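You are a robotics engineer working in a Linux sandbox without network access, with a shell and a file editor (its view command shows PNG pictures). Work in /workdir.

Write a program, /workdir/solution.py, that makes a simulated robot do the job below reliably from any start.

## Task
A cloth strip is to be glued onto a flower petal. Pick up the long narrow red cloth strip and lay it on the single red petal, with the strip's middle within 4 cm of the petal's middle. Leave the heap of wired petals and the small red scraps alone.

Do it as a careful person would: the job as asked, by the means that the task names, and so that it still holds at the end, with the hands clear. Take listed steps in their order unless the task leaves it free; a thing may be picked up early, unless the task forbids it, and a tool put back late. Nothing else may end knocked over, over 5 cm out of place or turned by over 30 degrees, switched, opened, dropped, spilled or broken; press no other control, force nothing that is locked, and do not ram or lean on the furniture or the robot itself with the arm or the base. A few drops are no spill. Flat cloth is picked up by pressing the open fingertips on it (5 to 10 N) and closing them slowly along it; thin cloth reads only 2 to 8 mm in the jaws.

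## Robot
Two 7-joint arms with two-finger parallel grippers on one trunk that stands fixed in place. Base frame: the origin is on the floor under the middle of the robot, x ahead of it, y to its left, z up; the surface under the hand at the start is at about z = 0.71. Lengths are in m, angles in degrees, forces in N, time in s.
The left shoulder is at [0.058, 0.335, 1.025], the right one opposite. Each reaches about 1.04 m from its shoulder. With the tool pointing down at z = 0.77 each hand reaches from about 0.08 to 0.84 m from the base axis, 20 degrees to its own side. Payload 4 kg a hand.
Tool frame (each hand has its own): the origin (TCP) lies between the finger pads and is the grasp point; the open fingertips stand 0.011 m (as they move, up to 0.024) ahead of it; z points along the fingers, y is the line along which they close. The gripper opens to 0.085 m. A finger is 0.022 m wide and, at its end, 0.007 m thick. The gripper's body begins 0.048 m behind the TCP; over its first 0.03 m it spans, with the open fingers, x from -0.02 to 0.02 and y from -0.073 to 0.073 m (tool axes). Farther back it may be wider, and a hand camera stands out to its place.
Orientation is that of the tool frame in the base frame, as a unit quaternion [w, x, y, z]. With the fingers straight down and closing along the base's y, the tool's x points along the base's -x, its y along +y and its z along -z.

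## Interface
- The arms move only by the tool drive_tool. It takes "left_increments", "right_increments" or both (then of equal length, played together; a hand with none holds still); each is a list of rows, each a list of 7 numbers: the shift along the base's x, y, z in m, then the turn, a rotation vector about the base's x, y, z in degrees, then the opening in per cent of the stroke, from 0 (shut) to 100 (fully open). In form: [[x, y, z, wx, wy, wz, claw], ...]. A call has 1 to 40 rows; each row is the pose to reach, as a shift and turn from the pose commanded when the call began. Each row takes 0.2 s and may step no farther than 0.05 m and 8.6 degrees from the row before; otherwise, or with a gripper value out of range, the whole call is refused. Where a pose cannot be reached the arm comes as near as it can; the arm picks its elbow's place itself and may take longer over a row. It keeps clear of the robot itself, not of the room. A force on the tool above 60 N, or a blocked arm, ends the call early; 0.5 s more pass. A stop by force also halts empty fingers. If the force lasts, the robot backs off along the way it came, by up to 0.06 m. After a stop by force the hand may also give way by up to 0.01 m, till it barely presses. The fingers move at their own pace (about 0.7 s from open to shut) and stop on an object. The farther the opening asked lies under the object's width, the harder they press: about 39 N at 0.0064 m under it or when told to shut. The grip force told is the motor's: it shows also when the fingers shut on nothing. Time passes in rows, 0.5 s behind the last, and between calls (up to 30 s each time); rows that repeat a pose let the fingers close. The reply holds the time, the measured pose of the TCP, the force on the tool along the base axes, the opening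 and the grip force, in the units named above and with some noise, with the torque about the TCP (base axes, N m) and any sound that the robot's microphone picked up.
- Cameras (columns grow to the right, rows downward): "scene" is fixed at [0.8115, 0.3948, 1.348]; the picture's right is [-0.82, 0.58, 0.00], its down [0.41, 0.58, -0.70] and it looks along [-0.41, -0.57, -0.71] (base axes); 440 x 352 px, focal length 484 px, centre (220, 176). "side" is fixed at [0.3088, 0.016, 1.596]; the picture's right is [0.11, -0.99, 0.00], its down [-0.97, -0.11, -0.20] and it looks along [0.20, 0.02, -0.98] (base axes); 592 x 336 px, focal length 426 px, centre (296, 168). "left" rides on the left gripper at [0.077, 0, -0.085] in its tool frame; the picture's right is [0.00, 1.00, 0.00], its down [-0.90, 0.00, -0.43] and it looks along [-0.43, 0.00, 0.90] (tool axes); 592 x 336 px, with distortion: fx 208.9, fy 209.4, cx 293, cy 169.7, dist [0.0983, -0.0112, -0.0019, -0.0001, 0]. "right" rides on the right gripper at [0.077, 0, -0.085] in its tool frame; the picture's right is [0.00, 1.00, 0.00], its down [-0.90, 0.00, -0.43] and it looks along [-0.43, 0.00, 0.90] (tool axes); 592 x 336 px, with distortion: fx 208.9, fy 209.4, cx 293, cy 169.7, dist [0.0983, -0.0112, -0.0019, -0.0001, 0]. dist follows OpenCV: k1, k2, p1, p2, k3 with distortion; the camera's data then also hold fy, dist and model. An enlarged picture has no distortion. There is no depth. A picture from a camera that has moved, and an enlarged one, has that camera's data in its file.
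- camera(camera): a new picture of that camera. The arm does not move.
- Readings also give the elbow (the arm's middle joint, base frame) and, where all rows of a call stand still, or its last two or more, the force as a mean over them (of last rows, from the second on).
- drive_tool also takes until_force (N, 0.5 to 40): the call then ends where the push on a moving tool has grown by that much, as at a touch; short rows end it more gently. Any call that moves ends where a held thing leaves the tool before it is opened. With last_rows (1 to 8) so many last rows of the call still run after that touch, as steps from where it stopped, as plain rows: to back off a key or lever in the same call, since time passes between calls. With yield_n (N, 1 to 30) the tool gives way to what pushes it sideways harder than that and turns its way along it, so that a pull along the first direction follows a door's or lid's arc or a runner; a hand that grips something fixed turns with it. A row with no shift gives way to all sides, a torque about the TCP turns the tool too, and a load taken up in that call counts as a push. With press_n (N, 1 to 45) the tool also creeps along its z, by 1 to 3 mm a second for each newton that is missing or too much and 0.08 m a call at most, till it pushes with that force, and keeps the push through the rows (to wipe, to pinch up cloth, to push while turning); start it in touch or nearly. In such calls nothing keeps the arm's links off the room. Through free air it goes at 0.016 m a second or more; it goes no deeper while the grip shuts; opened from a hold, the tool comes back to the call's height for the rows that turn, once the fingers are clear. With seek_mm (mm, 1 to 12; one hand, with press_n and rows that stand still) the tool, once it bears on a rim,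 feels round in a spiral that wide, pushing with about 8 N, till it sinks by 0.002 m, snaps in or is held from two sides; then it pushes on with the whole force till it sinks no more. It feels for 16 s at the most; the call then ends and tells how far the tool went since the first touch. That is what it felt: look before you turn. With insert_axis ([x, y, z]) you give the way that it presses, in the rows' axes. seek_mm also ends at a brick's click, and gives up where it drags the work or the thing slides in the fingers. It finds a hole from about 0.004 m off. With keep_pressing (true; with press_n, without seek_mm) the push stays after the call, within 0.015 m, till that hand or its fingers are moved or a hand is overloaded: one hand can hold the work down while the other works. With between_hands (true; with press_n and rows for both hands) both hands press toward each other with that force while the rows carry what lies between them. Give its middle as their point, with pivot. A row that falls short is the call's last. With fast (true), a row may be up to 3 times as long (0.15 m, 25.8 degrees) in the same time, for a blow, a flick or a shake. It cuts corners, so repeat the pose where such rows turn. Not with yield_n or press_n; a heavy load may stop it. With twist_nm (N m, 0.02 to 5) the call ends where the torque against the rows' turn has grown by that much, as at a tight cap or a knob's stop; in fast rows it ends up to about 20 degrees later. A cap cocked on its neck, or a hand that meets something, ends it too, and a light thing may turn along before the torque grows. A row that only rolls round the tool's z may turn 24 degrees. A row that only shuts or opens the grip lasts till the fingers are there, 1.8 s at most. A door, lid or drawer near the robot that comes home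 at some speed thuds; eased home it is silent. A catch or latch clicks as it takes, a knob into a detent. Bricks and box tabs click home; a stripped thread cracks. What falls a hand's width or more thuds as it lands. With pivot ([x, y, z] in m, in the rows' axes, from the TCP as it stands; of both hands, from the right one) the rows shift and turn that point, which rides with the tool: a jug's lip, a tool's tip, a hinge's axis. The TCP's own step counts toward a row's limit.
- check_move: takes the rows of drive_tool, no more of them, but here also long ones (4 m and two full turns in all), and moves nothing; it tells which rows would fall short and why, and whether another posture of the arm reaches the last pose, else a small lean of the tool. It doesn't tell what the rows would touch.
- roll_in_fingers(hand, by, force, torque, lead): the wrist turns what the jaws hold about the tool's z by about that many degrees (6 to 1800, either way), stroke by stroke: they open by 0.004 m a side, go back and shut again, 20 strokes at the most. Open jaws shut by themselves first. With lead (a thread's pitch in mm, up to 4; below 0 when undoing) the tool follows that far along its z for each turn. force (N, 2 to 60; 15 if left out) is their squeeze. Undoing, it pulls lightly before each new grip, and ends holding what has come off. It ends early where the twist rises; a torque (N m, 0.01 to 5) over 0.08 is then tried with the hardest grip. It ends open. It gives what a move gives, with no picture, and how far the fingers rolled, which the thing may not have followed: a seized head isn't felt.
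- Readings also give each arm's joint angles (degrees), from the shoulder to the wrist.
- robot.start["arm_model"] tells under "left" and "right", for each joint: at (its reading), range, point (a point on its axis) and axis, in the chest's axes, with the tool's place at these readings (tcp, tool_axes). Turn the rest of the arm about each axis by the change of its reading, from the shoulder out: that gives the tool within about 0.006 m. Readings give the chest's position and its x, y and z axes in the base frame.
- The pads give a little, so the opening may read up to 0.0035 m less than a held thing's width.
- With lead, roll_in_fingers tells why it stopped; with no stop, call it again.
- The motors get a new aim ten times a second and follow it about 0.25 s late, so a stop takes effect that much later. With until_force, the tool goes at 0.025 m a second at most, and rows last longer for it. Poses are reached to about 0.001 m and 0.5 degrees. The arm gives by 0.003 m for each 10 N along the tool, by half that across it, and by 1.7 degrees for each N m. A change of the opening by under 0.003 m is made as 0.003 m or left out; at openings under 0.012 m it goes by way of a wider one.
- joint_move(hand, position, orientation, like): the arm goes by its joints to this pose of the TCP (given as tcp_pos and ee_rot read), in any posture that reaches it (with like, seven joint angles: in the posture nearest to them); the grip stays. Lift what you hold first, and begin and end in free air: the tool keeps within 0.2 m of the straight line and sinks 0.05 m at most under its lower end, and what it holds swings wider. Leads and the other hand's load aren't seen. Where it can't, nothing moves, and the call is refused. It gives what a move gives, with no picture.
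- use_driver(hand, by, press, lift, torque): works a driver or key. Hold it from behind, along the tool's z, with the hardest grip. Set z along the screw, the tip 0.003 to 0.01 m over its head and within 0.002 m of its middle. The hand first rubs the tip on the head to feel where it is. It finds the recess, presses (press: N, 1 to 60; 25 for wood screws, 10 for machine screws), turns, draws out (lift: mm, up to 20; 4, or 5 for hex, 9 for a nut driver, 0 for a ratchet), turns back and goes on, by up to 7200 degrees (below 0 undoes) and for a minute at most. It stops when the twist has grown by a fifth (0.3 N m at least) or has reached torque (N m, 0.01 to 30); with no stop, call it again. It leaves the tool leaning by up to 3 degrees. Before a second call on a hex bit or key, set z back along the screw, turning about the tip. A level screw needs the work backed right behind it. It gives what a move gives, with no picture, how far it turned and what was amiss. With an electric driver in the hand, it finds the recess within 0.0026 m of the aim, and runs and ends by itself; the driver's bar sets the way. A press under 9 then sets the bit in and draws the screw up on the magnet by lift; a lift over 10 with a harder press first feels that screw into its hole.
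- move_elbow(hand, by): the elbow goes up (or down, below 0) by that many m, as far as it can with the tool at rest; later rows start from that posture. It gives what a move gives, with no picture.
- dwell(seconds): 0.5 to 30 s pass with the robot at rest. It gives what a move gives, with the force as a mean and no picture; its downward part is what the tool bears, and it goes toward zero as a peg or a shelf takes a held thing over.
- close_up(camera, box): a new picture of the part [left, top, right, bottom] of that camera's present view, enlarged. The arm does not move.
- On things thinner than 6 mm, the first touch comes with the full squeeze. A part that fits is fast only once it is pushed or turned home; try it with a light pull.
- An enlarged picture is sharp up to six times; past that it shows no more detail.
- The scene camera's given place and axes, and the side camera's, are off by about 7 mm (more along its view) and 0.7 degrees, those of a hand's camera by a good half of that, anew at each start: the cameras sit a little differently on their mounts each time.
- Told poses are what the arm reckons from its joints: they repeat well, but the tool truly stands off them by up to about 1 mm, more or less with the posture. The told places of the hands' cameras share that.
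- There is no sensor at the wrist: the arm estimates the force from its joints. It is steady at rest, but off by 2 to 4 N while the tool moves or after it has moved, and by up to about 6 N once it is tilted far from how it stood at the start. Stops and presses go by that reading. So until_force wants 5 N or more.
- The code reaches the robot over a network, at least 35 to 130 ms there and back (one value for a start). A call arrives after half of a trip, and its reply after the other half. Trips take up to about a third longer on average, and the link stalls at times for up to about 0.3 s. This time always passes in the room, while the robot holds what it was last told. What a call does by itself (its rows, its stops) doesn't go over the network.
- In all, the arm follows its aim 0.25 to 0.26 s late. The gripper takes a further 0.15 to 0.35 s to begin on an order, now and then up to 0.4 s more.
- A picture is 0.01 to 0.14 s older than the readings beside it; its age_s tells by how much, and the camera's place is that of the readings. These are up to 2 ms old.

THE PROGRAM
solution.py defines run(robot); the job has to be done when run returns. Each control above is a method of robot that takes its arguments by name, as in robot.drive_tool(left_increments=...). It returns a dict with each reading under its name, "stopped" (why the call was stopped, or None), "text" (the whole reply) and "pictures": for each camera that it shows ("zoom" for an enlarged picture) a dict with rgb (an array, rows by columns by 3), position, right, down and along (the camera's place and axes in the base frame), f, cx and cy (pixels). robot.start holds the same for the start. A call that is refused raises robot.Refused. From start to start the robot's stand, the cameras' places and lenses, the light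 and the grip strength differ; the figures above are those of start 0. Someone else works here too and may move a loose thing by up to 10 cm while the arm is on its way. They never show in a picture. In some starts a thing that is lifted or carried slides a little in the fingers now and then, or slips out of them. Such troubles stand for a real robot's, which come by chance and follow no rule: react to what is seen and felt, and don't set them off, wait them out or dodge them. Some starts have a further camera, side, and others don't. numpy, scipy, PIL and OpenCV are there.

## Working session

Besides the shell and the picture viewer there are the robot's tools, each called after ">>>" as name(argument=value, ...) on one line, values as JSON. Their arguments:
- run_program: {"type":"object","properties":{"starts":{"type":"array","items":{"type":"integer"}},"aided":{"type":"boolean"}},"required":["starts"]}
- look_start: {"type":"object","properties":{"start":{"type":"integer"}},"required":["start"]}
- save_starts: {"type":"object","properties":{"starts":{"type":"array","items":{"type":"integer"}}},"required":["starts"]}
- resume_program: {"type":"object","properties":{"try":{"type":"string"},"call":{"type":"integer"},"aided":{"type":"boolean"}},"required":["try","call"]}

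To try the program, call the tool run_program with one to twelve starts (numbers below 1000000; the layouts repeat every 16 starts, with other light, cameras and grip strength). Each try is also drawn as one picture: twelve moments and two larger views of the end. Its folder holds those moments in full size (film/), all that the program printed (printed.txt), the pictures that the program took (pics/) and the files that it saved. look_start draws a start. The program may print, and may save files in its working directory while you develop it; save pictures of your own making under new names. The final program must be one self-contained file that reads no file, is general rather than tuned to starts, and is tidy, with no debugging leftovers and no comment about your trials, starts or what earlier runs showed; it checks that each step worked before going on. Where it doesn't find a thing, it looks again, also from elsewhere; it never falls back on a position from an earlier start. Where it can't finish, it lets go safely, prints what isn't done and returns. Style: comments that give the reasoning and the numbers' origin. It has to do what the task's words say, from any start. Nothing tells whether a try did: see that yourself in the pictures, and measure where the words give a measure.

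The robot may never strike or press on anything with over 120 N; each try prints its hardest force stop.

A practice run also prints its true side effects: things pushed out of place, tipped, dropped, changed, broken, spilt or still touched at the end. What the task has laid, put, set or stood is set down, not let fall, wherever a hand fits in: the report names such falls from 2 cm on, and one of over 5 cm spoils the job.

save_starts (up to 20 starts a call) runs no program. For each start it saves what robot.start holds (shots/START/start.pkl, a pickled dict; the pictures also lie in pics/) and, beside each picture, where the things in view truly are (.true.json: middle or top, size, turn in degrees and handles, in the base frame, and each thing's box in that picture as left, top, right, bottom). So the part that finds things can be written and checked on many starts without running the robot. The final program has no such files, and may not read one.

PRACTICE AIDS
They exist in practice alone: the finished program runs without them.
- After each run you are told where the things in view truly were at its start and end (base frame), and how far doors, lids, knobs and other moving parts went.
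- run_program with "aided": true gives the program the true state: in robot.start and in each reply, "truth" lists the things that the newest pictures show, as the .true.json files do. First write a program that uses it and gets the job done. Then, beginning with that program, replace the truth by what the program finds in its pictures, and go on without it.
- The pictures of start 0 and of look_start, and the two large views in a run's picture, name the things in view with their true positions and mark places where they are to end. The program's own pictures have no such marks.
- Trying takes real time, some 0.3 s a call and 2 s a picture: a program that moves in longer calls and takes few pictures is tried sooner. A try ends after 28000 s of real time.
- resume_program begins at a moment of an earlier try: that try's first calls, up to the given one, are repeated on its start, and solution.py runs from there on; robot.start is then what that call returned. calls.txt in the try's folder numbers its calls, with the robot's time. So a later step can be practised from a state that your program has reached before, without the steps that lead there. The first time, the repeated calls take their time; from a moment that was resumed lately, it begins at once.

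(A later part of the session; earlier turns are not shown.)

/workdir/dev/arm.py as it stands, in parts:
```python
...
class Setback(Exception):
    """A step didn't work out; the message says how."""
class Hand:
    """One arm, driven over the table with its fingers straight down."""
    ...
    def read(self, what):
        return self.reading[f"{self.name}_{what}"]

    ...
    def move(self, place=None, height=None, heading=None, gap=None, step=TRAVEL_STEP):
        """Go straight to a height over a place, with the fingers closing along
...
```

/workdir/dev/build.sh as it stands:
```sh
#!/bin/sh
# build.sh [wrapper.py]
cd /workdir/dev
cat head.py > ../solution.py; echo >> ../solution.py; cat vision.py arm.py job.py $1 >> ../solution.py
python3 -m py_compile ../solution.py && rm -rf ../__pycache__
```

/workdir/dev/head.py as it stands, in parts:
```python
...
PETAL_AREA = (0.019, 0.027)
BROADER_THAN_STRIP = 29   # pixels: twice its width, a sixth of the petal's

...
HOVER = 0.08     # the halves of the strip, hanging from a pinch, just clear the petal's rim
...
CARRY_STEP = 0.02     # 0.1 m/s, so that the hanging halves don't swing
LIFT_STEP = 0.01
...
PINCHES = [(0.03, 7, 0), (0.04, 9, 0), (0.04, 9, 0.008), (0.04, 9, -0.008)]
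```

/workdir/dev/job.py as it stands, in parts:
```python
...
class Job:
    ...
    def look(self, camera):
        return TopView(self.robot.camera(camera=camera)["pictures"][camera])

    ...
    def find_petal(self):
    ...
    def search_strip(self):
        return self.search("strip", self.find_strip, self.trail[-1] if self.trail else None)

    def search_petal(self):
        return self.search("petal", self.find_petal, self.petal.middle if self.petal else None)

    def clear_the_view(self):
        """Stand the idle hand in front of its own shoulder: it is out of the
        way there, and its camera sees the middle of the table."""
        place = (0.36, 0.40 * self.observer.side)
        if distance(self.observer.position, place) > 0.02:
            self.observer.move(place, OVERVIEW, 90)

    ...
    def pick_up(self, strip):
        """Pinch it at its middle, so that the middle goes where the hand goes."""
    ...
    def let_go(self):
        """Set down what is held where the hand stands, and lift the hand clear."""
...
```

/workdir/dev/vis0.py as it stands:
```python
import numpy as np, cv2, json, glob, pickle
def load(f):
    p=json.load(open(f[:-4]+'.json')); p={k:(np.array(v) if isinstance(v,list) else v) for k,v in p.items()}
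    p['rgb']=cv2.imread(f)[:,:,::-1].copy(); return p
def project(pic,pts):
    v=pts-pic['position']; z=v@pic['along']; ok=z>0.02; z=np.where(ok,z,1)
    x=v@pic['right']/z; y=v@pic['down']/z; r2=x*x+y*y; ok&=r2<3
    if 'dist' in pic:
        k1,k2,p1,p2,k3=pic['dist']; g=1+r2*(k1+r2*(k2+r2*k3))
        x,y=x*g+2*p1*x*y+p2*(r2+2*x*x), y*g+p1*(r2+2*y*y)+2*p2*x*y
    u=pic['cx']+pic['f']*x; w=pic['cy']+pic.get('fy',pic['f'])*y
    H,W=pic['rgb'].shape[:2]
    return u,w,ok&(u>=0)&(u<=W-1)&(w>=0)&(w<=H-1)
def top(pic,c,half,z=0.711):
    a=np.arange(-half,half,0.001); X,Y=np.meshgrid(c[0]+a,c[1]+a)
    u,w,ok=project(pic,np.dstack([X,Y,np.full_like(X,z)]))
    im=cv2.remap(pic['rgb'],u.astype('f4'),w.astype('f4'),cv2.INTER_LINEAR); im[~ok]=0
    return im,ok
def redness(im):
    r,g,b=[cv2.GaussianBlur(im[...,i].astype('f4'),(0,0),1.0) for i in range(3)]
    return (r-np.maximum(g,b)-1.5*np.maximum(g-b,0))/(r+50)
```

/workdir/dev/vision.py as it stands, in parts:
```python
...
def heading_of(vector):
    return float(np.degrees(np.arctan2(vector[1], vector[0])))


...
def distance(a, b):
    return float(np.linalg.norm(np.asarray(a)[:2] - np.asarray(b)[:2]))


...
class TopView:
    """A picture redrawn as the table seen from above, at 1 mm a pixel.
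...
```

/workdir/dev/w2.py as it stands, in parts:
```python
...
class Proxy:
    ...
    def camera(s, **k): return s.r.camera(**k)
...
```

```bash
cd /workdir && cat dev/arm.py && cat dev/job.py
```

```text
# ---------------------------------------------------------------- moving

class Setback(Exception):
    """A step didn't work out; the message says how."""


class Hand:
    """One arm, driven over the table with its fingers straight down."""

    def __init__(self, robot, name):
        self.robot = robot
        self.name = name
        self.side = 1 if name == "left" else -1
        self.reading = robot.start
        self.gap = min(self.read("opening"), STROKE)  # the opening last asked for

    def read(self, what):
        return self.reading[f"{self.name}_{what}"]

    @property
    def position(self):
        return np.array(self.read("tcp_pos"))

    @property
    def height(self):
        return self.position[2] - FINGERTIP - TABLE_Z

    @property
    def holding(self):
        return self.gap == 0 and self.read("opening") > EMPTY

    def move(self, place=None, height=None, heading=None, gap=None, step=TRAVEL_STEP):
        """Go straight to a height over a place, with the fingers closing along
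        a heading. What is left out stays as it is."""
        place = self.position[:2] if place is None else place
        height = self.height if height is None else height
        gap = self.gap if gap is None else gap
        target = self._within_reach(np.asarray(place), TABLE_Z + FINGERTIP + height)
        shift = target - self.position
        turn = np.zeros(3) if heading is None else self._turn_to(heading)
        count = max(1, ceil(np.linalg.norm(shift) / step), ceil(np.linalg.norm(turn) / TURN_STEP))
        held = self.holding and gap == 0
        self._drive([(shift * k / count, turn * k / count, gap) for k in range(1, count + 1)])
        if held and not self.holding:
            raise Setback("the strip slipped out of the fingers")
        if np.linalg.norm(target - self.position) > 0.01:  # it arrives to 1 or 2 mm
            raise Setback(f"the {self.name} hand stopped short ({self.reading['stopped']})")

    def touch(self):
        """Feel down from NEAR to the table, and as far again should it be lower."""
        depths = np.arange(TOUCH_STEP, self.height + NEAR, TOUCH_STEP)
        # 5 N is the least that stands out from the error of the force reading.
        self._drive([([0, 0, -depth], [0, 0, 0], self.gap) for depth in depths], until_force=5)
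        if self.reading["stopped"] is None:
            raise Setback("the fingers found no table to rest on")

    def press(self, force, gaps):
        """Keep the fingertips pressed down while they go through these openings."""
        self._drive([([0, 0, 0], [0, 0, 0], gap) for gap in gaps], press_n=force)

    def _drive(self, rows, **options):
        increments = [[float(value) for value in (*shift, *turn, gap / STROKE * 100)]
                      for shift, turn, gap in rows]
        self.reading = self.robot.drive_tool(**{f"{self.name}_increments": increments}, **options)
        self.gap = rows[-1][2]

    def _within_reach(self, place, z):
        """The target, drawn toward the shoulder if the arm would have to lock straight."""
        shoulder = SHOULDER * [1, self.side, 1]
        radius = np.sqrt(ARM_LENGTH ** 2 - (z + HAND_LENGTH - shoulder[2]) ** 2)
        outward = place - shoulder[:2]
        return np.r_[shoulder[:2] + outward * min(1, radius / np.linalg.norm(outward)), z]

    def _turn_to(self, heading):
        """The rotation vector to that heading, with the fingers straight down."""
        rotation = Rotation.from_quat(np.roll(self.read("ee_rot"), -1))
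        present = heading_of(rotation.apply([0, 1, 0]))
        upright = Rotation.from_euler("z", present - 90, degrees=True) * FINGERS_DOWN
        turn = (heading - present + 90) % 180 - 90  # the two fingers are alike
        # The last joint ends at 175 degrees, and crossing the table takes up to
        # 45 of them: past 125, turn the other way round. The arms are mirrored.
        roll = self.read("joint angles")[6]
        other = turn - np.copysign(180, turn)
        if abs(roll - self.side * turn) > max(125, abs(roll - self.side * other)):
            turn = other
        return (upright * rotation.inv()).as_rotvec(degrees=True) + [0, 0, turn]


# ---------------------------------------------------------------- the job

def best_of(things):
    """The first whole thing; else the first of the parts that are about the
    largest. The views come nearest first, and the nearest is the most exact."""
    things = [thing for thing in things if thing]
    things = [thing for thing in things if thing.whole] or things
    largest = max((thing.size for thing in things), default=0)
    return next((thing for thing in things if thing.size > 0.8 * largest), None)


class Job:
    def __init__(self, robot):
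        self.robot = robot
        self.petal = None  # as last seen
        self.trail = []    # the places where the strip was seen or let go
        self.misses = 0
        fixed = [name for name in ("side", "scene") if name in robot.start["pictures"]]
        strip = self.find_strip(fixed)
        hands = ["left", "right"] if strip and strip.middle[1] > 0 else ["right", "left"]
        self.worker, self.observer = (Hand(robot, name) for name in hands)
        self.cameras = hands + fixed  # the nearest and most exact first

    @property
    def pinch(self):
        return PINCHES[min(self.misses, len(PINCHES) - 1)]

    def look(self, camera):
        return TopView(self.robot.camera(camera=camera)["pictures"][camera])

    def find(self, things_in, cameras):
        """Ask one camera after the other, till one shows the thing whole."""
        best = None
        for camera in cameras:
            best = best_of([best, *things_in(self.look(camera))])
            if best and best.whole:
                break
        return best

    def find_strip(self, cameras=None):
        # Away from where it has been, only a strip that passes every test counts.
        # Near there it may be folded, or lie at the edge with the floor beside it.
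        def is_it(strip):
            return ((strip.whole and strip.on_table)
                    or any(distance(strip.middle, place) < SAME_THING for place in self.trail))

        strip = self.find(lambda view: filter(is_it, view.strips()), cameras or self.cameras)
        if strip:
            self.trail.append(strip.middle)
        return strip

    def find_petal(self):
        # Once it is known, only what lies near it counts, and so never the heap.
        def is_it(petal):
            if self.petal is None:
                return petal.whole and petal.on_table
            return distance(petal.middle, self.petal.middle) < SAME_THING

        petal = self.find(lambda view: filter(is_it, view.petals), self.cameras)
        self.petal = petal or self.petal
        return petal

    def search(self, name, find, last_place):
        """Look for a thing; unless it shows whole, look again from elsewhere."""
        best = find()
        place = best.middle if best else last_place
        # Right above it, turned two ways so that shadow and glare shift; then
        # over the near, the outer and the far part of what the hand reaches.
        lookouts = [] if place is None else [(place, LOOK, 0), (place, LOOK, 90)]
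        lookouts += [((x, y * self.worker.side), OVERVIEW, 90)
                     for x, y in [(0.4, 0), (0.45, 0.3), (0.6, 0.05)]]
        for lookout in lookouts:
            if best and best.whole:
                break
            self.worker.move(*lookout)
            best = best_of([best, find()])
        if best is None:
            raise Setback(f"the {name} is nowhere to be seen")
        return best

    def search_strip(self):
        return self.search("strip", self.find_strip, self.trail[-1] if self.trail else None)

    def search_petal(self):
        return self.search("petal", self.find_petal, self.petal.middle if self.petal else None)

    def clear_the_view(self):
        """Stand the idle hand in front of its own shoulder: it is out of the
        way there, and its camera sees the middle of the table."""
        place = (0.36, 0.40 * self.observer.side)
        if distance(self.observer.position, place) > 0.02:
            self.observer.move(place, OVERVIEW, 90)

    def aim_at(self, strip):
        """Stand above the strip and look again: from there the hand's camera is
        right to about 4 mm, and a pinch holds up to 1 cm off the centre line."""
        for _ in range(ATTEMPTS):
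            self.worker.move(strip.middle, LOOK, strip.heading)
            before, strip = strip, self.find_strip()
            if strip is None:
                raise Setback("the strip is out of sight")
            if distance(strip.middle, before.middle) < 0.03:  # the far cameras err by up to 2.5 cm
                return strip
        raise Setback("the strip didn't stay under the hand")

    def pick_up(self, strip):
        """Pinch it at its middle, so that the middle goes where the hand goes."""
        hand = self.worker
        span, force, aside = self.pinch
        strip = self.aim_at(strip)
        hand.move(strip.middle + aside * direction(strip.heading + 90), NEAR, strip.heading, span)
        hand.touch()
        hand.press(force, [span] * 5)  # a second, for the force to build up
        if strip.whole and not self.is_under_fingers(strip):
            raise Setback("the strip is no longer under the fingers")
        # Closing along the strip, slowly, makes it buckle up between the pads.
        hand.press(force, [*np.linspace(span, 0, 9)[1:], 0, 0, 0])
        if not hand.holding:
            self.misses += 1
            raise Setback("the pinch caught nothing")
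        hand.move(height=HOVER, step=LIFT_STEP)

    def is_under_fingers(self, strip):
        """The fingers hide the middle, so ask for red along the last 4 cm of
        either end, give or take the 7 mm by which a curled end seems to shift."""
        view = self.look(self.worker.name)
        red = view.sample(cv2.dilate(view.red, disc(15)), strip.line)
        return min(red[:40].mean(), red[-40:].mean()) > 0.5

    def petal_has_moved(self):
        """Look at the petal again, and keep its new place."""
        before = self.petal
        if self.find_petal() is None:
            raise Setback("the petal is out of sight")
        # A view that the fingers cut into is off by up to 2 cm.
        return distance(self.petal.middle, before.middle) > 0.025

    def carry_to_petal(self):
        """End just above the petal's middle, with the strip along its long axis."""
        hand = self.worker
        for _ in range(ATTEMPTS):
            hand.move(self.petal.middle, HOVER, self.petal.heading, step=CARRY_STEP)
            if self.petal_has_moved():
                continue
            # Sideways first: once the strip's ends touch, they would drag the petal.
            hand.move(self.petal.middle, HOVER, step=CARRY_STEP)
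            hand.move(self.petal.middle, NEAR, step=LOWERING_STEP)
            if not self.petal_has_moved():
                return
            hand.move(height=HOVER, step=LIFT_STEP)
        raise Setback("the petal didn't stay under the hand")

    def let_go(self):
        """Set down what is held where the hand stands, and lift the hand clear."""
        hand = self.worker
        span = self.pinch[0]
        if hand.gap == 0:  # also if the jaws read empty: a single layer may not show
            self.trail.append(hand.position[:2])
            with suppress(Setback):  # whatever happens on the way, the fingers open next
                hand.move(height=NEAR, step=LOWERING_STEP)
                if hand.holding:
                    # Opening under a light press strokes the fold flat again:
                    # 6 mm wider than the pinch, as the pads slip a little.
                    hand.touch()
                    hand.press(4, np.linspace(0, span, 9) + 0.006)
        if hand.gap == 0:
            hand.move(gap=span)
        if hand.height < HOVER + NEAR:
            hand.move(height=LOOK, gap=STROKE, step=CARRY_STEP)


def run(robot):
    job = Job(robot)
    for attempts_left in range(ATTEMPTS, -1, -1):  # the last round only lets go and looks
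        try:
            job.let_go()
            job.clear_the_view()
            strip = job.search_strip()
            state = (f"the strip lies on the petal, {strip.offset * 100:.1f} cm from its middle"
                     if strip.petal else "the strip is not on the petal")
            if strip.offset <= CLOSE_ENOUGH:
                print(f"Done: {state}.")
                return
            if attempts_left:
                job.search_petal()
                job.pick_up(strip)
                job.carry_to_petal()
        except (Setback, robot.Refused) as setback:
            state = str(setback)
            print(f"Setback: {state}.")
    print(f"Not done: {state}.")
```

```bash
cd /workdir && cat dev/w2.py dev/plan.py dev/tv.py dev/t2.py; ls runs; ls runs/011_start4/pics | head -100; cat runs/011_start4/printed.txt
```

```text
# ---- dev wrapper: disturbances made with the robot's own hands
_run = run
def _truth(robot, name):
    for cam in ('right', 'left', 'side', 'scene'):
        T = robot.camera(camera=cam)['truth']
        T = T['things'] if isinstance(T, dict) else T
        t = next((t for t in T if t['name'] == name), None)
        if t: return t
def _say(robot, tag):
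    s, p = _truth(robot, 'cloth strip'), _truth(robot, 'plain petal')
    oc = np.array(p['own_corners'])
    print(f"  {tag}: strip {s['centre']} top {s['top_z']} open {s['lies_open']} | petal {p['centre'][:2]} h {heading_of(oc[0]-oc[1]):.0f} | off {distance(s['centre'], p['centre']):.3f}", flush=True)
class Proxy:
    def __init__(s, robot, fault, start):
        s.r, s.fault, s.start, s.Refused, s.last = robot, fault, start, robot.Refused, start
    def camera(s, **k): return s.r.camera(**k)
    def hand(s, name):
        h = Hand(s.r, name); h.reading = s.last
        h.gap = 0 if h.read('opening') < 0.008 else min(STROKE, h.read('opening')); return h
    def drag(s, h, name, by):
        back = (h.position[:2], h.height); gap = h.gap
        c = np.array(_truth(s.r, name)['centre'][:2])
        h.move(c, LOOK, gap=0.03); h.move(c, NEAR); h.touch(); h.press(5, [0.03] * 3)
        n = 12
        h._drive([(np.r_[np.array(by) * k / n, 0], [0, 0, 0], 0.03) for k in range(1, n + 1)], press_n=5)
        h.move(height=LOOK); _say(s.r, 'dragged'); h.move(back[0], max(LOOK, back[1]), gap=gap); h.move(*back)
    def drive_tool(s, **k):
        name = 'right' if 'right_increments' in k else 'left'; rows = k[name + '_increments']
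        d = np.array(rows[-1][:3]); shut = rows[-1][6] == 0 and 'press_n' not in k and 'until_force' not in k
        phase = ('carry' if np.hypot(*d[:2]) > 0.1 else 'lift' if d[2] > 0.05 else 'lower' if d[2] < -0.05 else '') if shut else \
                'descend' if d[2] < -0.12 else 'approach' if name == 'right' and np.hypot(*d[:2]) > 0.05 else ''
        if s.fault and phase == s.fault[1]:
            kind, _, arg = s.fault; s.fault = None
            if kind == 'drop':
                n = max(1, round(len(rows) * arg))
                s.r.drive_tool(**{name + '_increments': rows[:n]})
                s.r.drive_tool(**{name + '_increments': [[0, 0, 0, 0, 0, 0, 22]] * 4})
                s.last = dict(s.r.drive_tool(**{name + '_increments': [[0, 0, 0, 0, 0, 0, 0]] * 2})); s.last['stopped'] = 'slip'
                _say(s.r, 'dropped'); return s.last
            if kind == 'strip': s.drag(s.hand(name), 'cloth strip', arg)
            if kind == 'petal':
                w = s.hand(name); p = w.position[:2]
                if p[1] > -0.1: w.move((p[0], -0.2), step=0.02)
                s.drag(s.hand('left'), 'plain petal', arg)
                if distance(w.position, p) > 0.01: w.move(p, step=0.02)
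        s.last = s.r.drive_tool(**k)
        return s.last
def run(robot):
    home = np.array(_truth(robot, 'cloth strip')['centre'][:2])
    key = int(abs(robot.start['right_tcp_pos'][0]) * 1e4) % len(PLANS)
    start = robot.start
    for i, fault in enumerate(PLANS[KEYS.get(round(robot.start['right_tcp_pos'][0], 4), key)]):
        if i:
            job = Job(Proxy(robot, None, start))
            if job.worker.name == 'left': job.worker, job.observer = job.observer, job.worker; job.cameras[:2] = ['right', 'left']
            job.search_petal(); job.pick_up(job.search_strip())
            job.worker.move(home, HOVER, 15, step=CARRY_STEP); job.let_go(); job.worker.move(home + [0.08, -0.12])
            start = {**job.worker.reading, 'pictures': robot.start['pictures']}
        print(fault)
        p = Proxy(robot, fault, start); _run(p); _say(robot, 'end')
        start = {**p.last, 'pictures': robot.start['pictures']}
import sys,pickle
# plan.py "{start: [faults]}"
P=eval(sys.argv[1]); K={round(pickle.load(open(f'../shots/{s}/start.pkl','rb'))['right_tcp_pos'][0],4):i for i,s in enumerate(P)}
open('wp.py','w').write(open('w2.py').read()+f"\nPLANS={list(P.values())}\nKEYS={ {float(k):v for k,v in K.items()} }\n")
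import sys,glob,json,time,os,re
exec(open('head.py').read()+open('vision.py').read())
from vis0 import load, top
def panel(f,c,half=0.14):
    p=load(f); v=TopView(p); im=top(p,c,half,0.71)[0][:,:,::-1].copy()
    o=((np.array(c)-half-WORK_AREA[0])/PIXEL).round().astype(int); n=im.shape[0]
    crop=lambda a:a[o[1]:o[1]+n,o[0]:o[0]+n]
    pal=crop(np.where(v.red>0,v.paleness,0)); m=np.median(pal[pal>0]) if (pal>0).any() else 0
    b=cv2.applyColorMap(np.clip((pal-m+20)*4,0,255).astype(np.uint8),cv2.COLORMAP_JET); b[pal==0]=0
    mk=crop(v._pale_bands()); b[(mk>0)&(cv2.erode(mk,disc(3))==0)]=255
    for s in v.strips():
        pts=((s.line-np.array(c)+half)/PIXEL).astype(np.int32); cv2.polylines(im,[pts],False,(0,255,255),1); cv2.circle(im,tuple(map(int,pts[len(pts)//2])),3,(0,255,0),-1)
    cv2.putText(im,f.split('/')[-3][4:]+' '+os.path.basename(f)[:-4],(2,12),0,0.4,(255,255,255),1)
    return np.hstack([im,b])
if __name__=='__main__':
    ims=[]
    for a in sys.argv[1:]:
        f,x,y=a.split(':'); ims.append(panel('../runs/'+f+'.png',(float(x),float(y))))
    while len(ims)%3: ims.append(ims[0]*0)
    cv2.imwrite('a.png',np.vstack([np.hstack(ims[i:i+3]) for i in range(0,len(ims),3)]))
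import sys,glob,json,time,os
exec(open('head.py').read()+open('vision.py').read())
from vis0 import load
def truth(s):
    for f in glob.glob(f'../shots/{s}/pics/*.true.json'):
        for t in json.load(open(f))['things']:
            if t['name']=='cloth strip': return np.array(t['centre'][:2])
miss={}
for s in range(int(sys.argv[1]),int(sys.argv[2])):
    c=truth(s)
    for cam in ['scene','side','left','right']:
        f=f'../shots/{s}/pics/000_{cam}.png'
        if not os.path.exists(f): print(s,'no',cam); continue
        v=TopView(load(f)); S=v.strips()
        for p in v.petals:
            if distance(p.middle,c+[0.008,0.251])>0.08: print(s,cam,'false petal',p)
            elif not p.on_table: print(s,cam,'true petal not on table',p)
        for t in S:
            if distance(t.middle,c)>0.05: print(s,cam,'false strip',t.middle,t.size,t.on_table,t.offset)
        if cam in('scene','side'):
            if not any(t.whole and t.on_table and distance(t.middle,c)<0.03 for t in S): print(s,cam,'strip missed')
003_start2
004_start2
005_start2
006_start0
006_start1
006_start10
006_start11
006_start15
006_start3
006_start4
006_start5
006_start6
006_start7
006_start8
006_start9
007_start1
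007_start5
008_start12
008_start16
008_start28
009_start11
009_start6
009_start8
010_start1
010_start2
010_start3
011_start4
011_start5
011_start9
000_left.json
000_left.png
000_right.json
000_right.png
000_scene.json
000_scene.png
000_side.json
000_side.png
001_right.json
001_right.png
002_side.json
002_side.png
004_right.json
004_right.png
005_left.json
005_left.png
006_side.json
006_side.png
007_right.json
007_right.png
008_left.json
008_left.png
011_right.json
011_right.png
016_right.json
016_right.png
024_right.json
024_right.png
025_right.json
025_right.png
030_right.json
030_right.png
031_left.json
031_left.png
032_right.json
032_right.png
033_left.json
033_left.png
035_right.json
035_right.png
036_left.json
036_left.png
041_right.json
041_right.png
046_right.json
046_right.png
050_right.json
050_right.png
057_right.json
057_right.png
058_right.json
058_right.png
059_right.json
059_right.png
060_side.json
060_side.png
061_scene.json
061_scene.png
062_right.json
062_right.png
063_right.json
063_right.png
065_right.json
065_right.png
070_right.json
070_right.png
083_side.json
083_side.png
084_right.json
084_right.png
085_left.json
085_left.png
086_side.json
086_side.png
087_right.json
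087_right.png
088_right.json
088_right.png
089_side.json
089_side.png
090_right.json
090_right.png
091_left.json
091_left.png
092_side.json
092_side.png
093_right.json
093_right.png
094_left.json
094_left.png
095_side.json
095_side.png
097_right.json
097_right.png
102_right.json
102_right.png
113_side.json
113_side.png
114_right.json
114_right.png
('drop', 'carry', 0.7)
  dropped: strip [0.397, 0.018, 0.712] top 0.72 open 1.0 | petal [0.411, 0.1] h 73 | off 0.083
Setback: the strip slipped out of the fingers.
Done: the strip lies on the petal, 0.4 cm from its middle.
  end: strip [0.408, 0.098, 0.714] top 0.72 open 1.0 | petal [0.406, 0.098] h 70 | off 0.002
('drop', 'carry', 1.0)
Done: the strip lies on the petal, 0.3 cm from its middle.
  end: strip [0.395, -0.147, 0.716] top 0.725 open 1.0 | petal [0.392, -0.144] h 2 | off 0.004
('drop', 'lower', 0.4)
Done: the strip lies on the petal, 0.3 cm from its middle.
  end: strip [0.398, -0.147, 0.716] top 0.725 open 1.0 | petal [0.394, -0.145] h 1 | off 0.004
('drop', 'lift', 0.5)
Done: the strip lies on the petal, 0.4 cm from its middle.
  end: strip [0.402, -0.145, 0.715] top 0.725 open 1.0 | petal [0.398, -0.143] h 1 | off 0.004
```

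```bash
cd /workdir && cut -c1-260 runs/011_start4/calls.txt | sed -n 55,90p; ls runs/011_start4 runs/011_start4/film; cat dev/w1.py; cat dev/sheet.py
```

```text
55 68.0 s camera
56 69.6 s drive_tool
57 71.9 s drive_tool
58 73.4 s drive_tool
59 73.5 s camera
60 81.8 s drive_tool
61 83.9 s drive_tool
62 87.0 s drive_tool
63 90.0 s drive_tool
64 92.1 s drive_tool
65 94.6 s drive_tool
66 97.0 s drive_tool
67 98.3 s drive_tool
68 98.4 s camera
69 98.5 s camera
70 98.7 s camera
71 98.9 s camera
72 99.1 s camera
73 99.1 s camera
74 99.2 s camera
75 99.3 s camera
76 99.5 s camera
77 99.6 s camera
78 99.8 s camera
79 99.9 s camera
80 100.1 s camera
81 101.6 s drive_tool
82 101.6 s camera
83 103.3 s drive_tool
84 105.4 s drive_tool
85 107.0 s drive_tool
86 107.0 s camera
87 116.3 s drive_tool
88 118.5 s drive_tool
89 119.2 s drive_tool
90 122.2 s drive_tool
runs/011_start4:
calls.txt
film
film.png
pics
printed.txt
solution.py

runs/011_start4/film:
00_0s.png
01_11s.png
02_26s.png
03_50s.png
04_61s.png
05_67s.png
06_82s.png
07_92s.png
08_105s.png
09_131s.png
10_148s.png
11_163s.png


# ---- dev wrapper: disturbances made with the robot's own hands
_run = run
import json, os
def _truth(robot, name, cam):
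    T = robot.camera(camera=cam)['truth']
    T = T['things'] if isinstance(T, dict) else T
    return next((t for t in T if t['name'] == name), None)
def _say(robot, job, tag):
    o = tag
    for n in ('cloth strip', 'plain petal'):
        for cam in job.cameras:
            t = _truth(robot, n, cam)
            if t:
                oc = np.array(t['own_corners']); d = oc[0] - oc[1]
                o += f" | {n[6:]} {t['centre']} top {t['top_z']} open {t['lies_open']} h {heading_of(d):.0f}"
                break
    print(o, flush=True)
def run(robot):
    # lay the strip off the petal's middle, pinch it there again, and see what comes up
    job = Job(robot); job.clear_the_view(); hand = job.worker
    for k, off in enumerate([(0.0, -0.04), (0.04, 0.0), (-0.02, 0.05), (-0.05, -0.02), (0.0, -0.07), (0, 0)]):
        try:
            strip = job.search_strip(); job.search_petal()
            print(f"k{k} seen {np.round(strip.middle,3)} size {strip.size:.3f} whole {strip.whole} offset {strip.offset:.3f}")
            job.pick_up(strip)
            _say(robot, job, f"   lifted op {hand.read('opening')}")
            print('   moved?', job.petal_has_moved(), round(job.petal.size, 4), job.petal.whole)
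            hand.move(job.petal.middle + off, HOVER, 20, step=CARRY_STEP)
        except Setback as e:
            print('   setback', e)
        job.let_go()
        _say(robot, job, '   laid')
import sys,glob,cv2,numpy as np,os
# sheet.py out cols width files...
out,cols,W=sys.argv[1],int(sys.argv[2]),int(sys.argv[3])
ims=[]
for f in sys.argv[4:]:
    im=cv2.imread(f); im=cv2.resize(im,(W,int(W*im.shape[0]/im.shape[1])),interpolation=cv2.INTER_AREA)
    lab=(f.split('/')[-3][-12:]+' ' if f.count('/')>=2 else '')+os.path.basename(f)[:-4]
    cv2.putText(im,lab,(4,14),0,0.45,(0,255,255),1); ims.append(im)
rows=[]
for i in range(0,len(ims),cols):
    r=ims[i:i+cols]; H=max(x.shape[0] for x in r)
    r=[np.pad(x,((0,H-x.shape[0]),(0,0),(0,0))) for x in r]+[np.zeros((H,W,3),np.uint8)]*(cols-len(r))
    rows.append(np.hstack(r))
cv2.imwrite(out,np.vstack(rows))
```

```bash
cd /workdir && python3 dev/sheet.py dev/a.png 3 592 runs/011_start4/pics/{062_right,065_right,070_right,083_side,084_right,085_left}.png runs/011_start4/film/{06_82s,07_92s,08_105s}.png; sed -n 1,60p runs/011_start4/calls.txt | tr '\n' ';'
```

```text
1 0.0 s camera;2 0.1 s camera;3 2.6 s drive_tool;4 2.6 s camera;5 2.8 s camera;6 3.0 s camera;7 3.2 s camera;8 3.4 s camera;9 6.0 s drive_tool;10 6.1 s camera;11 7.8 s drive_tool;12 9.9 s drive_tool;13 11.5 s drive_tool;14 11.5 s camera;15 19.6 s drive_tool;16 21.7 s drive_tool;17 24.1 s drive_tool;18 25.8 s drive_tool;19 27.4 s drive_tool;20 27.4 s camera;21 27.5 s camera;22 30.4 s drive_tool;23 31.8 s drive_tool;24 34.3 s drive_tool;25 34.3 s camera;26 34.5 s camera;27 34.7 s camera;28 34.9 s camera;29 35.7 s drive_tool;30 35.8 s camera;31 36.0 s camera;32 37.6 s drive_tool;33 39.8 s drive_tool;34 41.4 s drive_tool;35 41.4 s camera;36 49.7 s drive_tool;37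 51.8 s drive_tool;38 54.1 s drive_tool;39 54.2 s camera;40 55.0 s drive_tool;41 58.0 s drive_tool;42 58.0 s camera;43 58.9 s drive_tool;44 61.0 s drive_tool;45 63.8 s drive_tool;46 66.1 s drive_tool;47 66.2 s camera;48 66.4 s camera;49 66.5 s camera;50 66.5 s camera;51 66.7 s camera;52 66.9 s camera;53 67.1 s camera;54 67.9 s drive_tool;55 68.0 s camera;56 69.6 s drive_tool;57 71.9 s drive_tool;58 73.4 s drive_tool;59 73.5 s camera;60 81.8 s drive_tool;
```

View /workdir/dev/a.png

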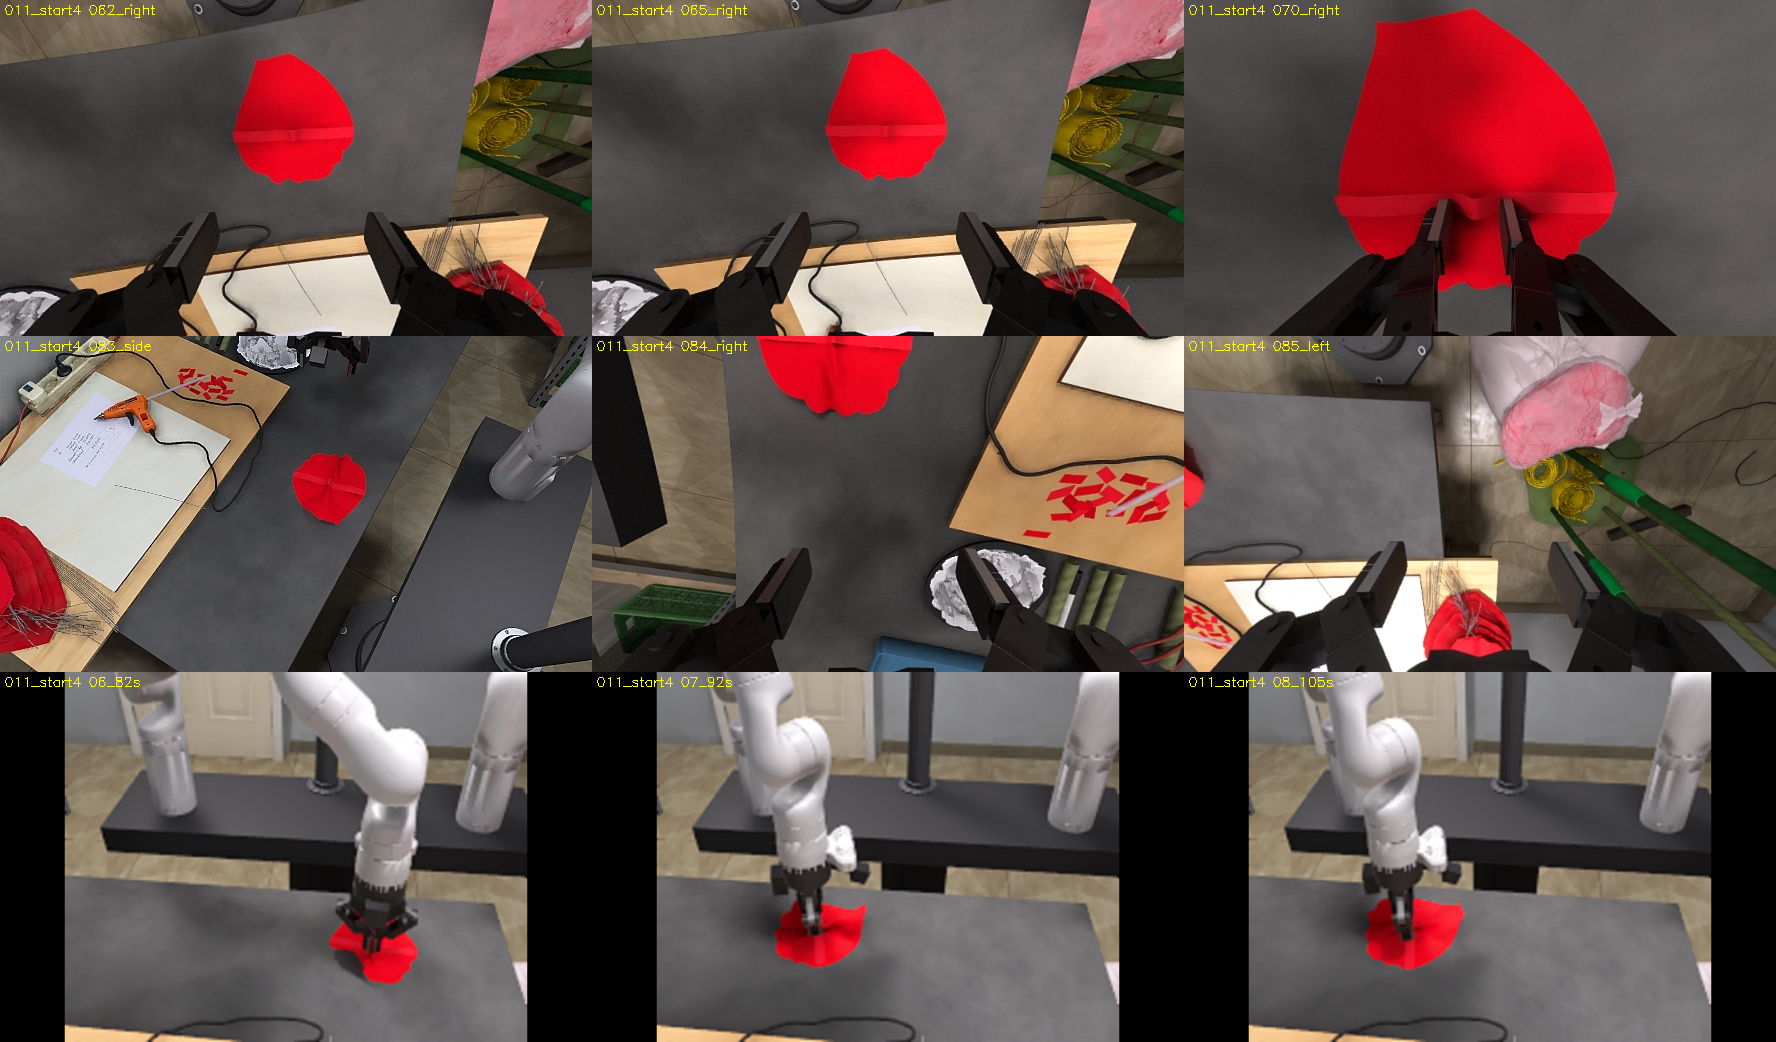

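```bash
cd /workdir/dev && cat > w3.py <<'EOF'


# ---- dev wrapper
def run(robot):
    h = Hand(robot, 'right'); h.gap = 0
    def show(tag):
        print(tag, 'op', h.read('opening'), 'f', h.read('force'), 'grip', h.read('grip_force'))
        for cam in ('right', 'left', 'side', 'scene'):
            v = TopView(robot.camera(camera=cam)['pictures'][cam])
            print('  ', cam, [(np.round(p.middle, 3).tolist(), round(p.size, 4), p.whole) for p in v.petals])
    show('pinched')
    for z in (0.02, 0.04, 0.08):
        h.move(height=z, step=LIFT_STEP); show(z)
EOF
./build.sh w3.py
```

```text
(no output)
```

>>> resume_program(try="011_start4", call=60, aided=true)

```text
start 4: the program ran to its end; ended at 87 s after 19 calls; force stops 0; side effects: petal was pushed out of place; petal is still touched; strip is still touched; picture: runs/012_start4/film.png
truly, at the start (base frame, m): cloth strip middle [0.4, -0.15, 0.711], its own corners [[0.481, -0.121, 0.711], [0.315, -0.165, 0.71], [0.319, -0.179, 0.71], [0.485, -0.135, 0.711]], 100% lying open; plain petal middle [0.411, 0.1, 0.712], its own corners [[0.344, 0.145, 0.71], [0.32, 0.068, 0.71], [0.462, 0.034, 0.71], [0.481, 0.149, 0.71]], 100% lying open; cloth offcut middle [0.722, -0.242, 0.721], its own corners [[0.711, -0.258, 0.72], [0.734, -0.242, 0.721], [0.733, -0.227, 0.72], [0.71, -0.243, 0.72]], 100% lying open; cloth offcut middle [0.725, -0.221, 0.721], its own corners [[0.71, -0.229, 0.72], [0.738, -0.225, 0.721], [0.739, -0.212, 0.72], [0.711, -0.217, 0.72]], 100% lying open; stem wire middle [0.703, 0.282, 0.721], turned -4.0 degrees; cloth offcut middle [0.743, -0.251, 0.721], its own corners [[0.731, -0.254, 0.721], [0.756, -0.265, 0.722], [0.755, -0.249, 0.722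], [0.73, -0.237, 0.72]], 100% lying open; stem wire middle [0.7, 0.291, 0.721], turned -5.0 degrees; stem wire middle [0.703, 0.288, 0.721], turned -5.0 degrees; stem wire middle [0.69, 0.306, 0.721], turned -7.0 degrees; stem wire middle [0.711, 0.279, 0.721], turned -4.0 degrees; stem wire middle [0.689, 0.309, 0.721], turned -7.0 degrees; cloth offcut middle [0.743, -0.274, 0.721], its own corners [[0.736, -0.283, 0.72], [0.759, -0.275, 0.721], [0.75, -0.265, 0.721], [0.728, -0.274, 0.72]], 100% lying open; cloth offcut middle [0.729, -0.309, 0.721], its own corners [[0.711, -0.317, 0.72], [0.746, -0.312, 0.72], [0.747, -0.301, 0.72], [0.712, -0.305, 0.72]], 100% lying open; stem wire middle [0.7, 0.3, 0.721], turned -6.0 degrees; stem wire middle [0.711, 0.285, 0.721], turned -4.0 degrees; stem wire middle [0.706, 0.294, 0.721], turned -6.0 degrees
truly, at the end (base frame, m): cloth strip middle [0.407, 0.098, 0.78], its own corners [[0.405, 0.161, 0.759], [0.393, 0.034, 0.768], [0.408, 0.032, 0.769], [0.42, 0.16, 0.759]], 91% lying open; plain petal middle [0.404, 0.098, 0.785], its own corners [[0.341, 0.137, 0.792], [0.318, 0.074, 0.791], [0.444, 0.039, 0.801], [0.468, 0.142, 0.782]], 78% lying open; stem wire middle [0.687, 0.063, 0.728], turned -166.0 degrees; stem wire middle [0.703, 0.282, 0.721], turned -4.0 degrees; stem wire middle [0.7, 0.291, 0.721], turned -5.0 degrees; stem wire middle [0.69, 0.306, 0.721], turned -7.0 degrees; stem wire middle [0.703, 0.288, 0.721], turned -5.0 degrees; stem wire middle [0.689, 0.309, 0.721], turned -7.0 degrees; stem wire middle [0.711, 0.279, 0.721], turned -4.0 degrees; stem wire middle [0.7, 0.3, 0.721], turned -6.0 degrees; stem wire middle [0.692, 0.312, 0.721], turned -7.0 degrees; stem wire middle [0.711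, 0.285, 0.721], turned -4.0 degrees; stem wire middle [0.7, 0.303, 0.721], turned -7.0 degrees; stem wire middle [0.706, 0.294, 0.721], turned -6.0 degrees; stem wire middle [0.706, 0.297, 0.721], turned -6.0 degrees; glue gun cord middle [0.755, -0.127, 0.731]
pinched op 0.0023 f [-0.3, -0.8, 6.8] grip 8.1
   right [([0.404, 0.1], 0.0158, False)]
   left [([0.406, 0.105], 0.0158, False)]
   side [([0.793, 0.346], 0.0238, False)]
   scene [([0.412, 0.103], 0.013, False)]
0.02 op 0.0023 f [0.2, -0.5, -0.5] grip 8.2
   right [([0.412, 0.097], 0.0196, True)]
   left [([0.406, 0.102], 0.017, False)]
   side [([0.793, 0.346], 0.0238, False)]
   scene [([0.405, 0.103], 0.0126, False)]
0.04 op 0.0023 f [-0.4, 0.0, -0.7] grip 8.1
   right [([0.418, 0.092], 0.0238, True)]
   left [([0.414, 0.086], 0.0198, True)]
   side [([0.793, 0.346], 0.0238, False)]
   scene [([0.389, 0.101], 0.0127, False)]
0.08 op 0.0023 f [1.4, 0.4, -1.9] grip 7.8
   right []
   left []
   side [([0.793, 0.346], 0.0238, False)]
   scene [([0.342, 0.108], 0.0137, False)]
```

```bash
cd /workdir/dev && cat ../runs/007_start1/printed.txt | cut -c1-230 | head -30
python3 - <<'EOF'
s=open('job.py').read()
s=s.replace('''        hand.move(height=HOVER, step=LIFT_STEP)

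    def is_under_fingers''','''        hand.move(height=HOVER, step=LIFT_STEP)
        if distance(hand.position, self.petal.middle) < NEAR_PETAL and not self.petal_stayed_down():
            raise Setback("the petal came up with the strip")

    def is_under_fingers''')
s=s.replace('''    def petal_has_moved(self):''','''    def petal_stayed_down(self):
        """A pinch on the petal may catch the petal too. Lifted, it looks too large
        from the hand that holds it, and shifted by about HOVER from the other."""
        return any(petal.whole and distance(petal.middle, self.petal.middle) < HOVER / 2
                   for hand in (self.worker, self.observer) for petal in self.look(hand.name).petals)

    def petal_has_moved(self):''')
open('job.py','w').write(s)
s=open('head.py').read()
s=s.replace('''BROADER_THAN_STRIP =''','''NEAR_PETAL = 0.12         # from its middle: 10 cm to its tip, 2 cm for half a pinch
BROADER_THAN_STRIP =''')
open('head.py','w').write(s)
EOF
cat > w4.py <<'EOF'


# ---- dev wrapper
def _truth(robot, name):
    for cam in ('right', 'left', 'side', 'scene'):
        T = robot.camera(camera=cam)['truth']
        T = T['things'] if isinstance(T, dict) else T
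        t = next((t for t in T if t['name'] == name), None)
        if t: return t
def _say(robot, tag):
    s, p = _truth(robot, 'cloth strip'), _truth(robot, 'plain petal')
    oc = np.array(p['own_corners'])
    print(f"  {tag}: strip {s['centre']} open {s['lies_open']} | petal {p['centre']} open {p['lies_open']} h {heading_of(oc[0]-oc[1]):.0f} | off {distance(s['centre'], p['centre']):.3f}", flush=True)
class P:
    def __init__(s, r): s.r = r; s.start = {**r.start, 'pictures': {'side': 0, 'scene': 0}}; s.Refused = r.Refused
    def __getattr__(s, n): return getattr(s.r, n)
def run(robot):
    job = Job(P(robot))
    if job.worker.name == 'left': job.worker, job.observer = job.observer, job.worker; job.cameras[:2] = ['right', 'left']
    job.clear_the_view()
    for pinch, off in EXPS:
        PINCHES[0] = pinch; job.misses = 0
        try:
            strip = job.search_strip(); job.search_petal()
            job.pick_up(strip)
            print(pinch, 'ok op', job.worker.read('opening'), 'from off', round(strip.offset, 3))
            job.find_petal()
            job.worker.move(job.petal.middle + off, HOVER, step=CARRY_STEP)
        except Setback as e:
            print(pinch, 'setback', e, 'petal z', _truth(robot, 'plain petal')['centre'][2])
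        job.let_go()
        _say(robot, 'laid')
A, B, C = (0.03, 7, 0), (0.02, 6, 0), (0.015, 6, 0)
EXPS = [(A, (0, -0.04)), (B, (0, -0.04)), (B, (0.04, 0)), (B, (-0.04, -0.03)), (B, (0, 0)), (C, (0, -0.05)), (C, (0.03, -0.03)), (C, (0, 0))]
EOF
./build.sh w4.py
```

```text
empty 0.0 13.3 0.0
empty 0.0 18.4 0.0
0.32 every row is in reach
0.41 every row is in reach
0.5 every row is in reach
0.6 right hand would fall short: row 2 (row 2: joint 4 at its end (1 is at the shoulder); short by 0.041 m and 0.0 degrees; no clear posture reaches the last pose from here; it does with the tool turned by [27.0, -13.0, 0.0] degre
off 0.008 closed 0.0016 lifted 0.0016 None [0.4, -0.15, 0.767]
   laid [ 0.402 -0.15   0.712] -74.7 0.715
off -0.011 closed 0.0013 lifted 0.0013 None [0.403, -0.156, 0.766]
   laid [ 0.399 -0.152  0.713] -73.0 0.72
off 0.014 closed 0.0016 lifted 0.0016 None [0.397, -0.15, 0.769]
   laid [ 0.403 -0.148  0.713] -72.5 0.722
off -0.017 closed 0.0013 lifted 0.0013 None [0.402, -0.15, 0.77]
   laid [ 0.405 -0.146  0.715] -69.7 0.719
off 0.03 closed 0.0 lifted 0.0 None [0.405, -0.146, 0.715]
   laid [ 0.405 -0.146  0.715] -69.7 0.719
```

>>> resume_program(try="011_start4", call=53, aided=true)

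```text
start 4: the program ran to its end; ended at 282 s after 154 calls; force stops 0; side effects: none; picture: runs/013_start4/film.png
truly, at the start (base frame, m): cloth strip middle [0.4, -0.15, 0.711], its own corners [[0.481, -0.121, 0.711], [0.315, -0.165, 0.71], [0.319, -0.179, 0.71], [0.485, -0.135, 0.711]], 100% lying open; plain petal middle [0.411, 0.1, 0.712], its own corners [[0.344, 0.145, 0.71], [0.32, 0.068, 0.71], [0.462, 0.034, 0.71], [0.481, 0.149, 0.71]], 100% lying open; cloth offcut middle [0.722, -0.242, 0.721], its own corners [[0.711, -0.258, 0.72], [0.734, -0.242, 0.721], [0.733, -0.227, 0.72], [0.71, -0.243, 0.72]], 100% lying open; cloth offcut middle [0.725, -0.221, 0.721], its own corners [[0.71, -0.229, 0.72], [0.738, -0.225, 0.721], [0.739, -0.212, 0.72], [0.711, -0.217, 0.72]], 100% lying open; stem wire middle [0.703, 0.282, 0.721], turned -4.0 degrees; cloth offcut middle [0.743, -0.251, 0.721], its own corners [[0.731, -0.254, 0.721], [0.756, -0.265, 0.722], [0.755, -0.249, 0.722], [0.73, -0.237, 0.72]], 100% lying open; stem wire middle [0.7, 0.291, 0.721], turned -5.0 degrees; stem wire middle [0.703, 0.288, 0.721], turned -5.0 degrees; stem wire middle [0.69, 0.306, 0.721], turned -7.0 degrees; stem wire middle [0.711, 0.279, 0.721], turned -4.0 degrees; stem wire middle [0.689, 0.309, 0.721], turned -7.0 degrees; cloth offcut middle [0.743, -0.274, 0.721], its own corners [[0.736, -0.283, 0.72], [0.759, -0.275, 0.721], [0.75, -0.265, 0.721], [0.728, -0.274, 0.72]], 100% lying open; cloth offcut middle [0.729, -0.309, 0.721], its own corners [[0.711, -0.317, 0.72], [0.746, -0.312, 0.72], [0.747, -0.301, 0.72], [0.712, -0.305, 0.72]], 100% lying open; stem wire middle [0.7, 0.3, 0.721], turned -6.0 degrees; stem wire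 middle [0.711, 0.285, 0.721], turned -4.0 degrees; stem wire middle [0.706, 0.294, 0.721], turned -6.0 degrees
truly, at the end (base frame, m): cloth strip middle [0.409, 0.083, 0.719], its own corners [[0.39, 0.164, 0.721], [0.413, 0.001, 0.726], [0.428, 0.003, 0.725], [0.405, 0.166, 0.721]], 100% lying open; plain petal middle [0.408, 0.084, 0.714], its own corners [[0.334, 0.113, 0.724], [0.325, 0.036, 0.712], [0.471, 0.032, 0.721], [0.466, 0.147, 0.711]], 100% lying open; stem wire middle [0.687, 0.063, 0.728], turned -166.0 degrees; stem wire middle [0.703, 0.282, 0.721], turned -4.0 degrees; stem wire middle [0.7, 0.291, 0.721], turned -5.0 degrees; stem wire middle [0.703, 0.288, 0.721], turned -5.0 degrees; stem wire middle [0.69, 0.306, 0.721], turned -7.0 degrees; stem wire middle [0.689, 0.309, 0.721], turned -7.0 degrees; stem wire middle [0.711, 0.279, 0.721], turned -4.0 degrees; stem wire middle [0.7, 0.3, 0.721], turned -6.0 degrees; stem wire middle [0.711, 0.285, 0.721], turned -4.0 degrees; stem wire middle [0.692, 0.312, 0.721], turned -7.0 degrees; stem wire middle [0.706, 0.294, 0.721], turned -6.0 degrees; stem wire middle [0.7, 0.303, 0.721], turned -7.0 degrees; stem wire middle [0.706, 0.297, 0.721], turned -6.0 degrees; glue gun cord middle [0.755, -0.127, 0.731]
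(0.03, 7, 0) setback the petal came up with the strip petal z 0.781
  laid: strip [0.407, 0.098, 0.715] open 1.0 | petal [0.405, 0.096, 0.715] open 1.0 h 68 | off 0.003
(0.02, 6, 0) setback the petal came up with the strip petal z 0.786
  laid: strip [0.408, 0.098, 0.719] open 1.0 | petal [0.406, 0.099, 0.714] open 1.0 h 71 | off 0.002
(0.02, 6, 0) setback the petal came up with the strip petal z 0.784
  laid: strip [0.408, 0.091, 0.717] open 1.0 | petal [0.406, 0.09, 0.715] open 1.0 h 71 | off 0.002
(0.02, 6, 0) setback the petal came up with the strip petal z 0.785
  laid: strip [0.408, 0.091, 0.718] open 1.0 | petal [0.407, 0.094, 0.714] open 1.0 h 74 | off 0.003
(0.02, 6, 0) setback the petal came up with the strip petal z 0.783
  laid: strip [0.408, 0.087, 0.719] open 1.0 | petal [0.407, 0.086, 0.714] open 1.0 h 76 | off 0.001
(0.015, 6, 0) setback the petal came up with the strip petal z 0.784
  laid: strip [0.408, 0.087, 0.719] open 1.0 | petal [0.407, 0.088, 0.715] open 1.0 h 80 | off 0.001
(0.015, 6, 0) setback the petal came up with the strip petal z 0.786
  laid: strip [0.409, 0.084, 0.719] open 1.0 | petal [0.408, 0.083, 0.715] open 1.0 h 81 | off 0.001
(0.015, 6, 0) setback the petal came up with the strip petal z 0.785
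  laid: strip [0.409, 0.083, 0.719] open 1.0 | petal [0.408, 0.084, 0.714] open 1.0 h 83 | off 0.001
```

```bash
cd /workdir/dev && python3 plan.py "{0:[('drop','carry',0.77)],1:[('drop','carry',0.85)],2:[('drop','carry',0.77)],3:[('drop','carry',0.85)],5:[('drop','carry',1.0)],6:[('drop','lower',0.4)],7:[('drop','lift',0.5)]}" && ./build.sh wp.py
```

```text
(no output)
```

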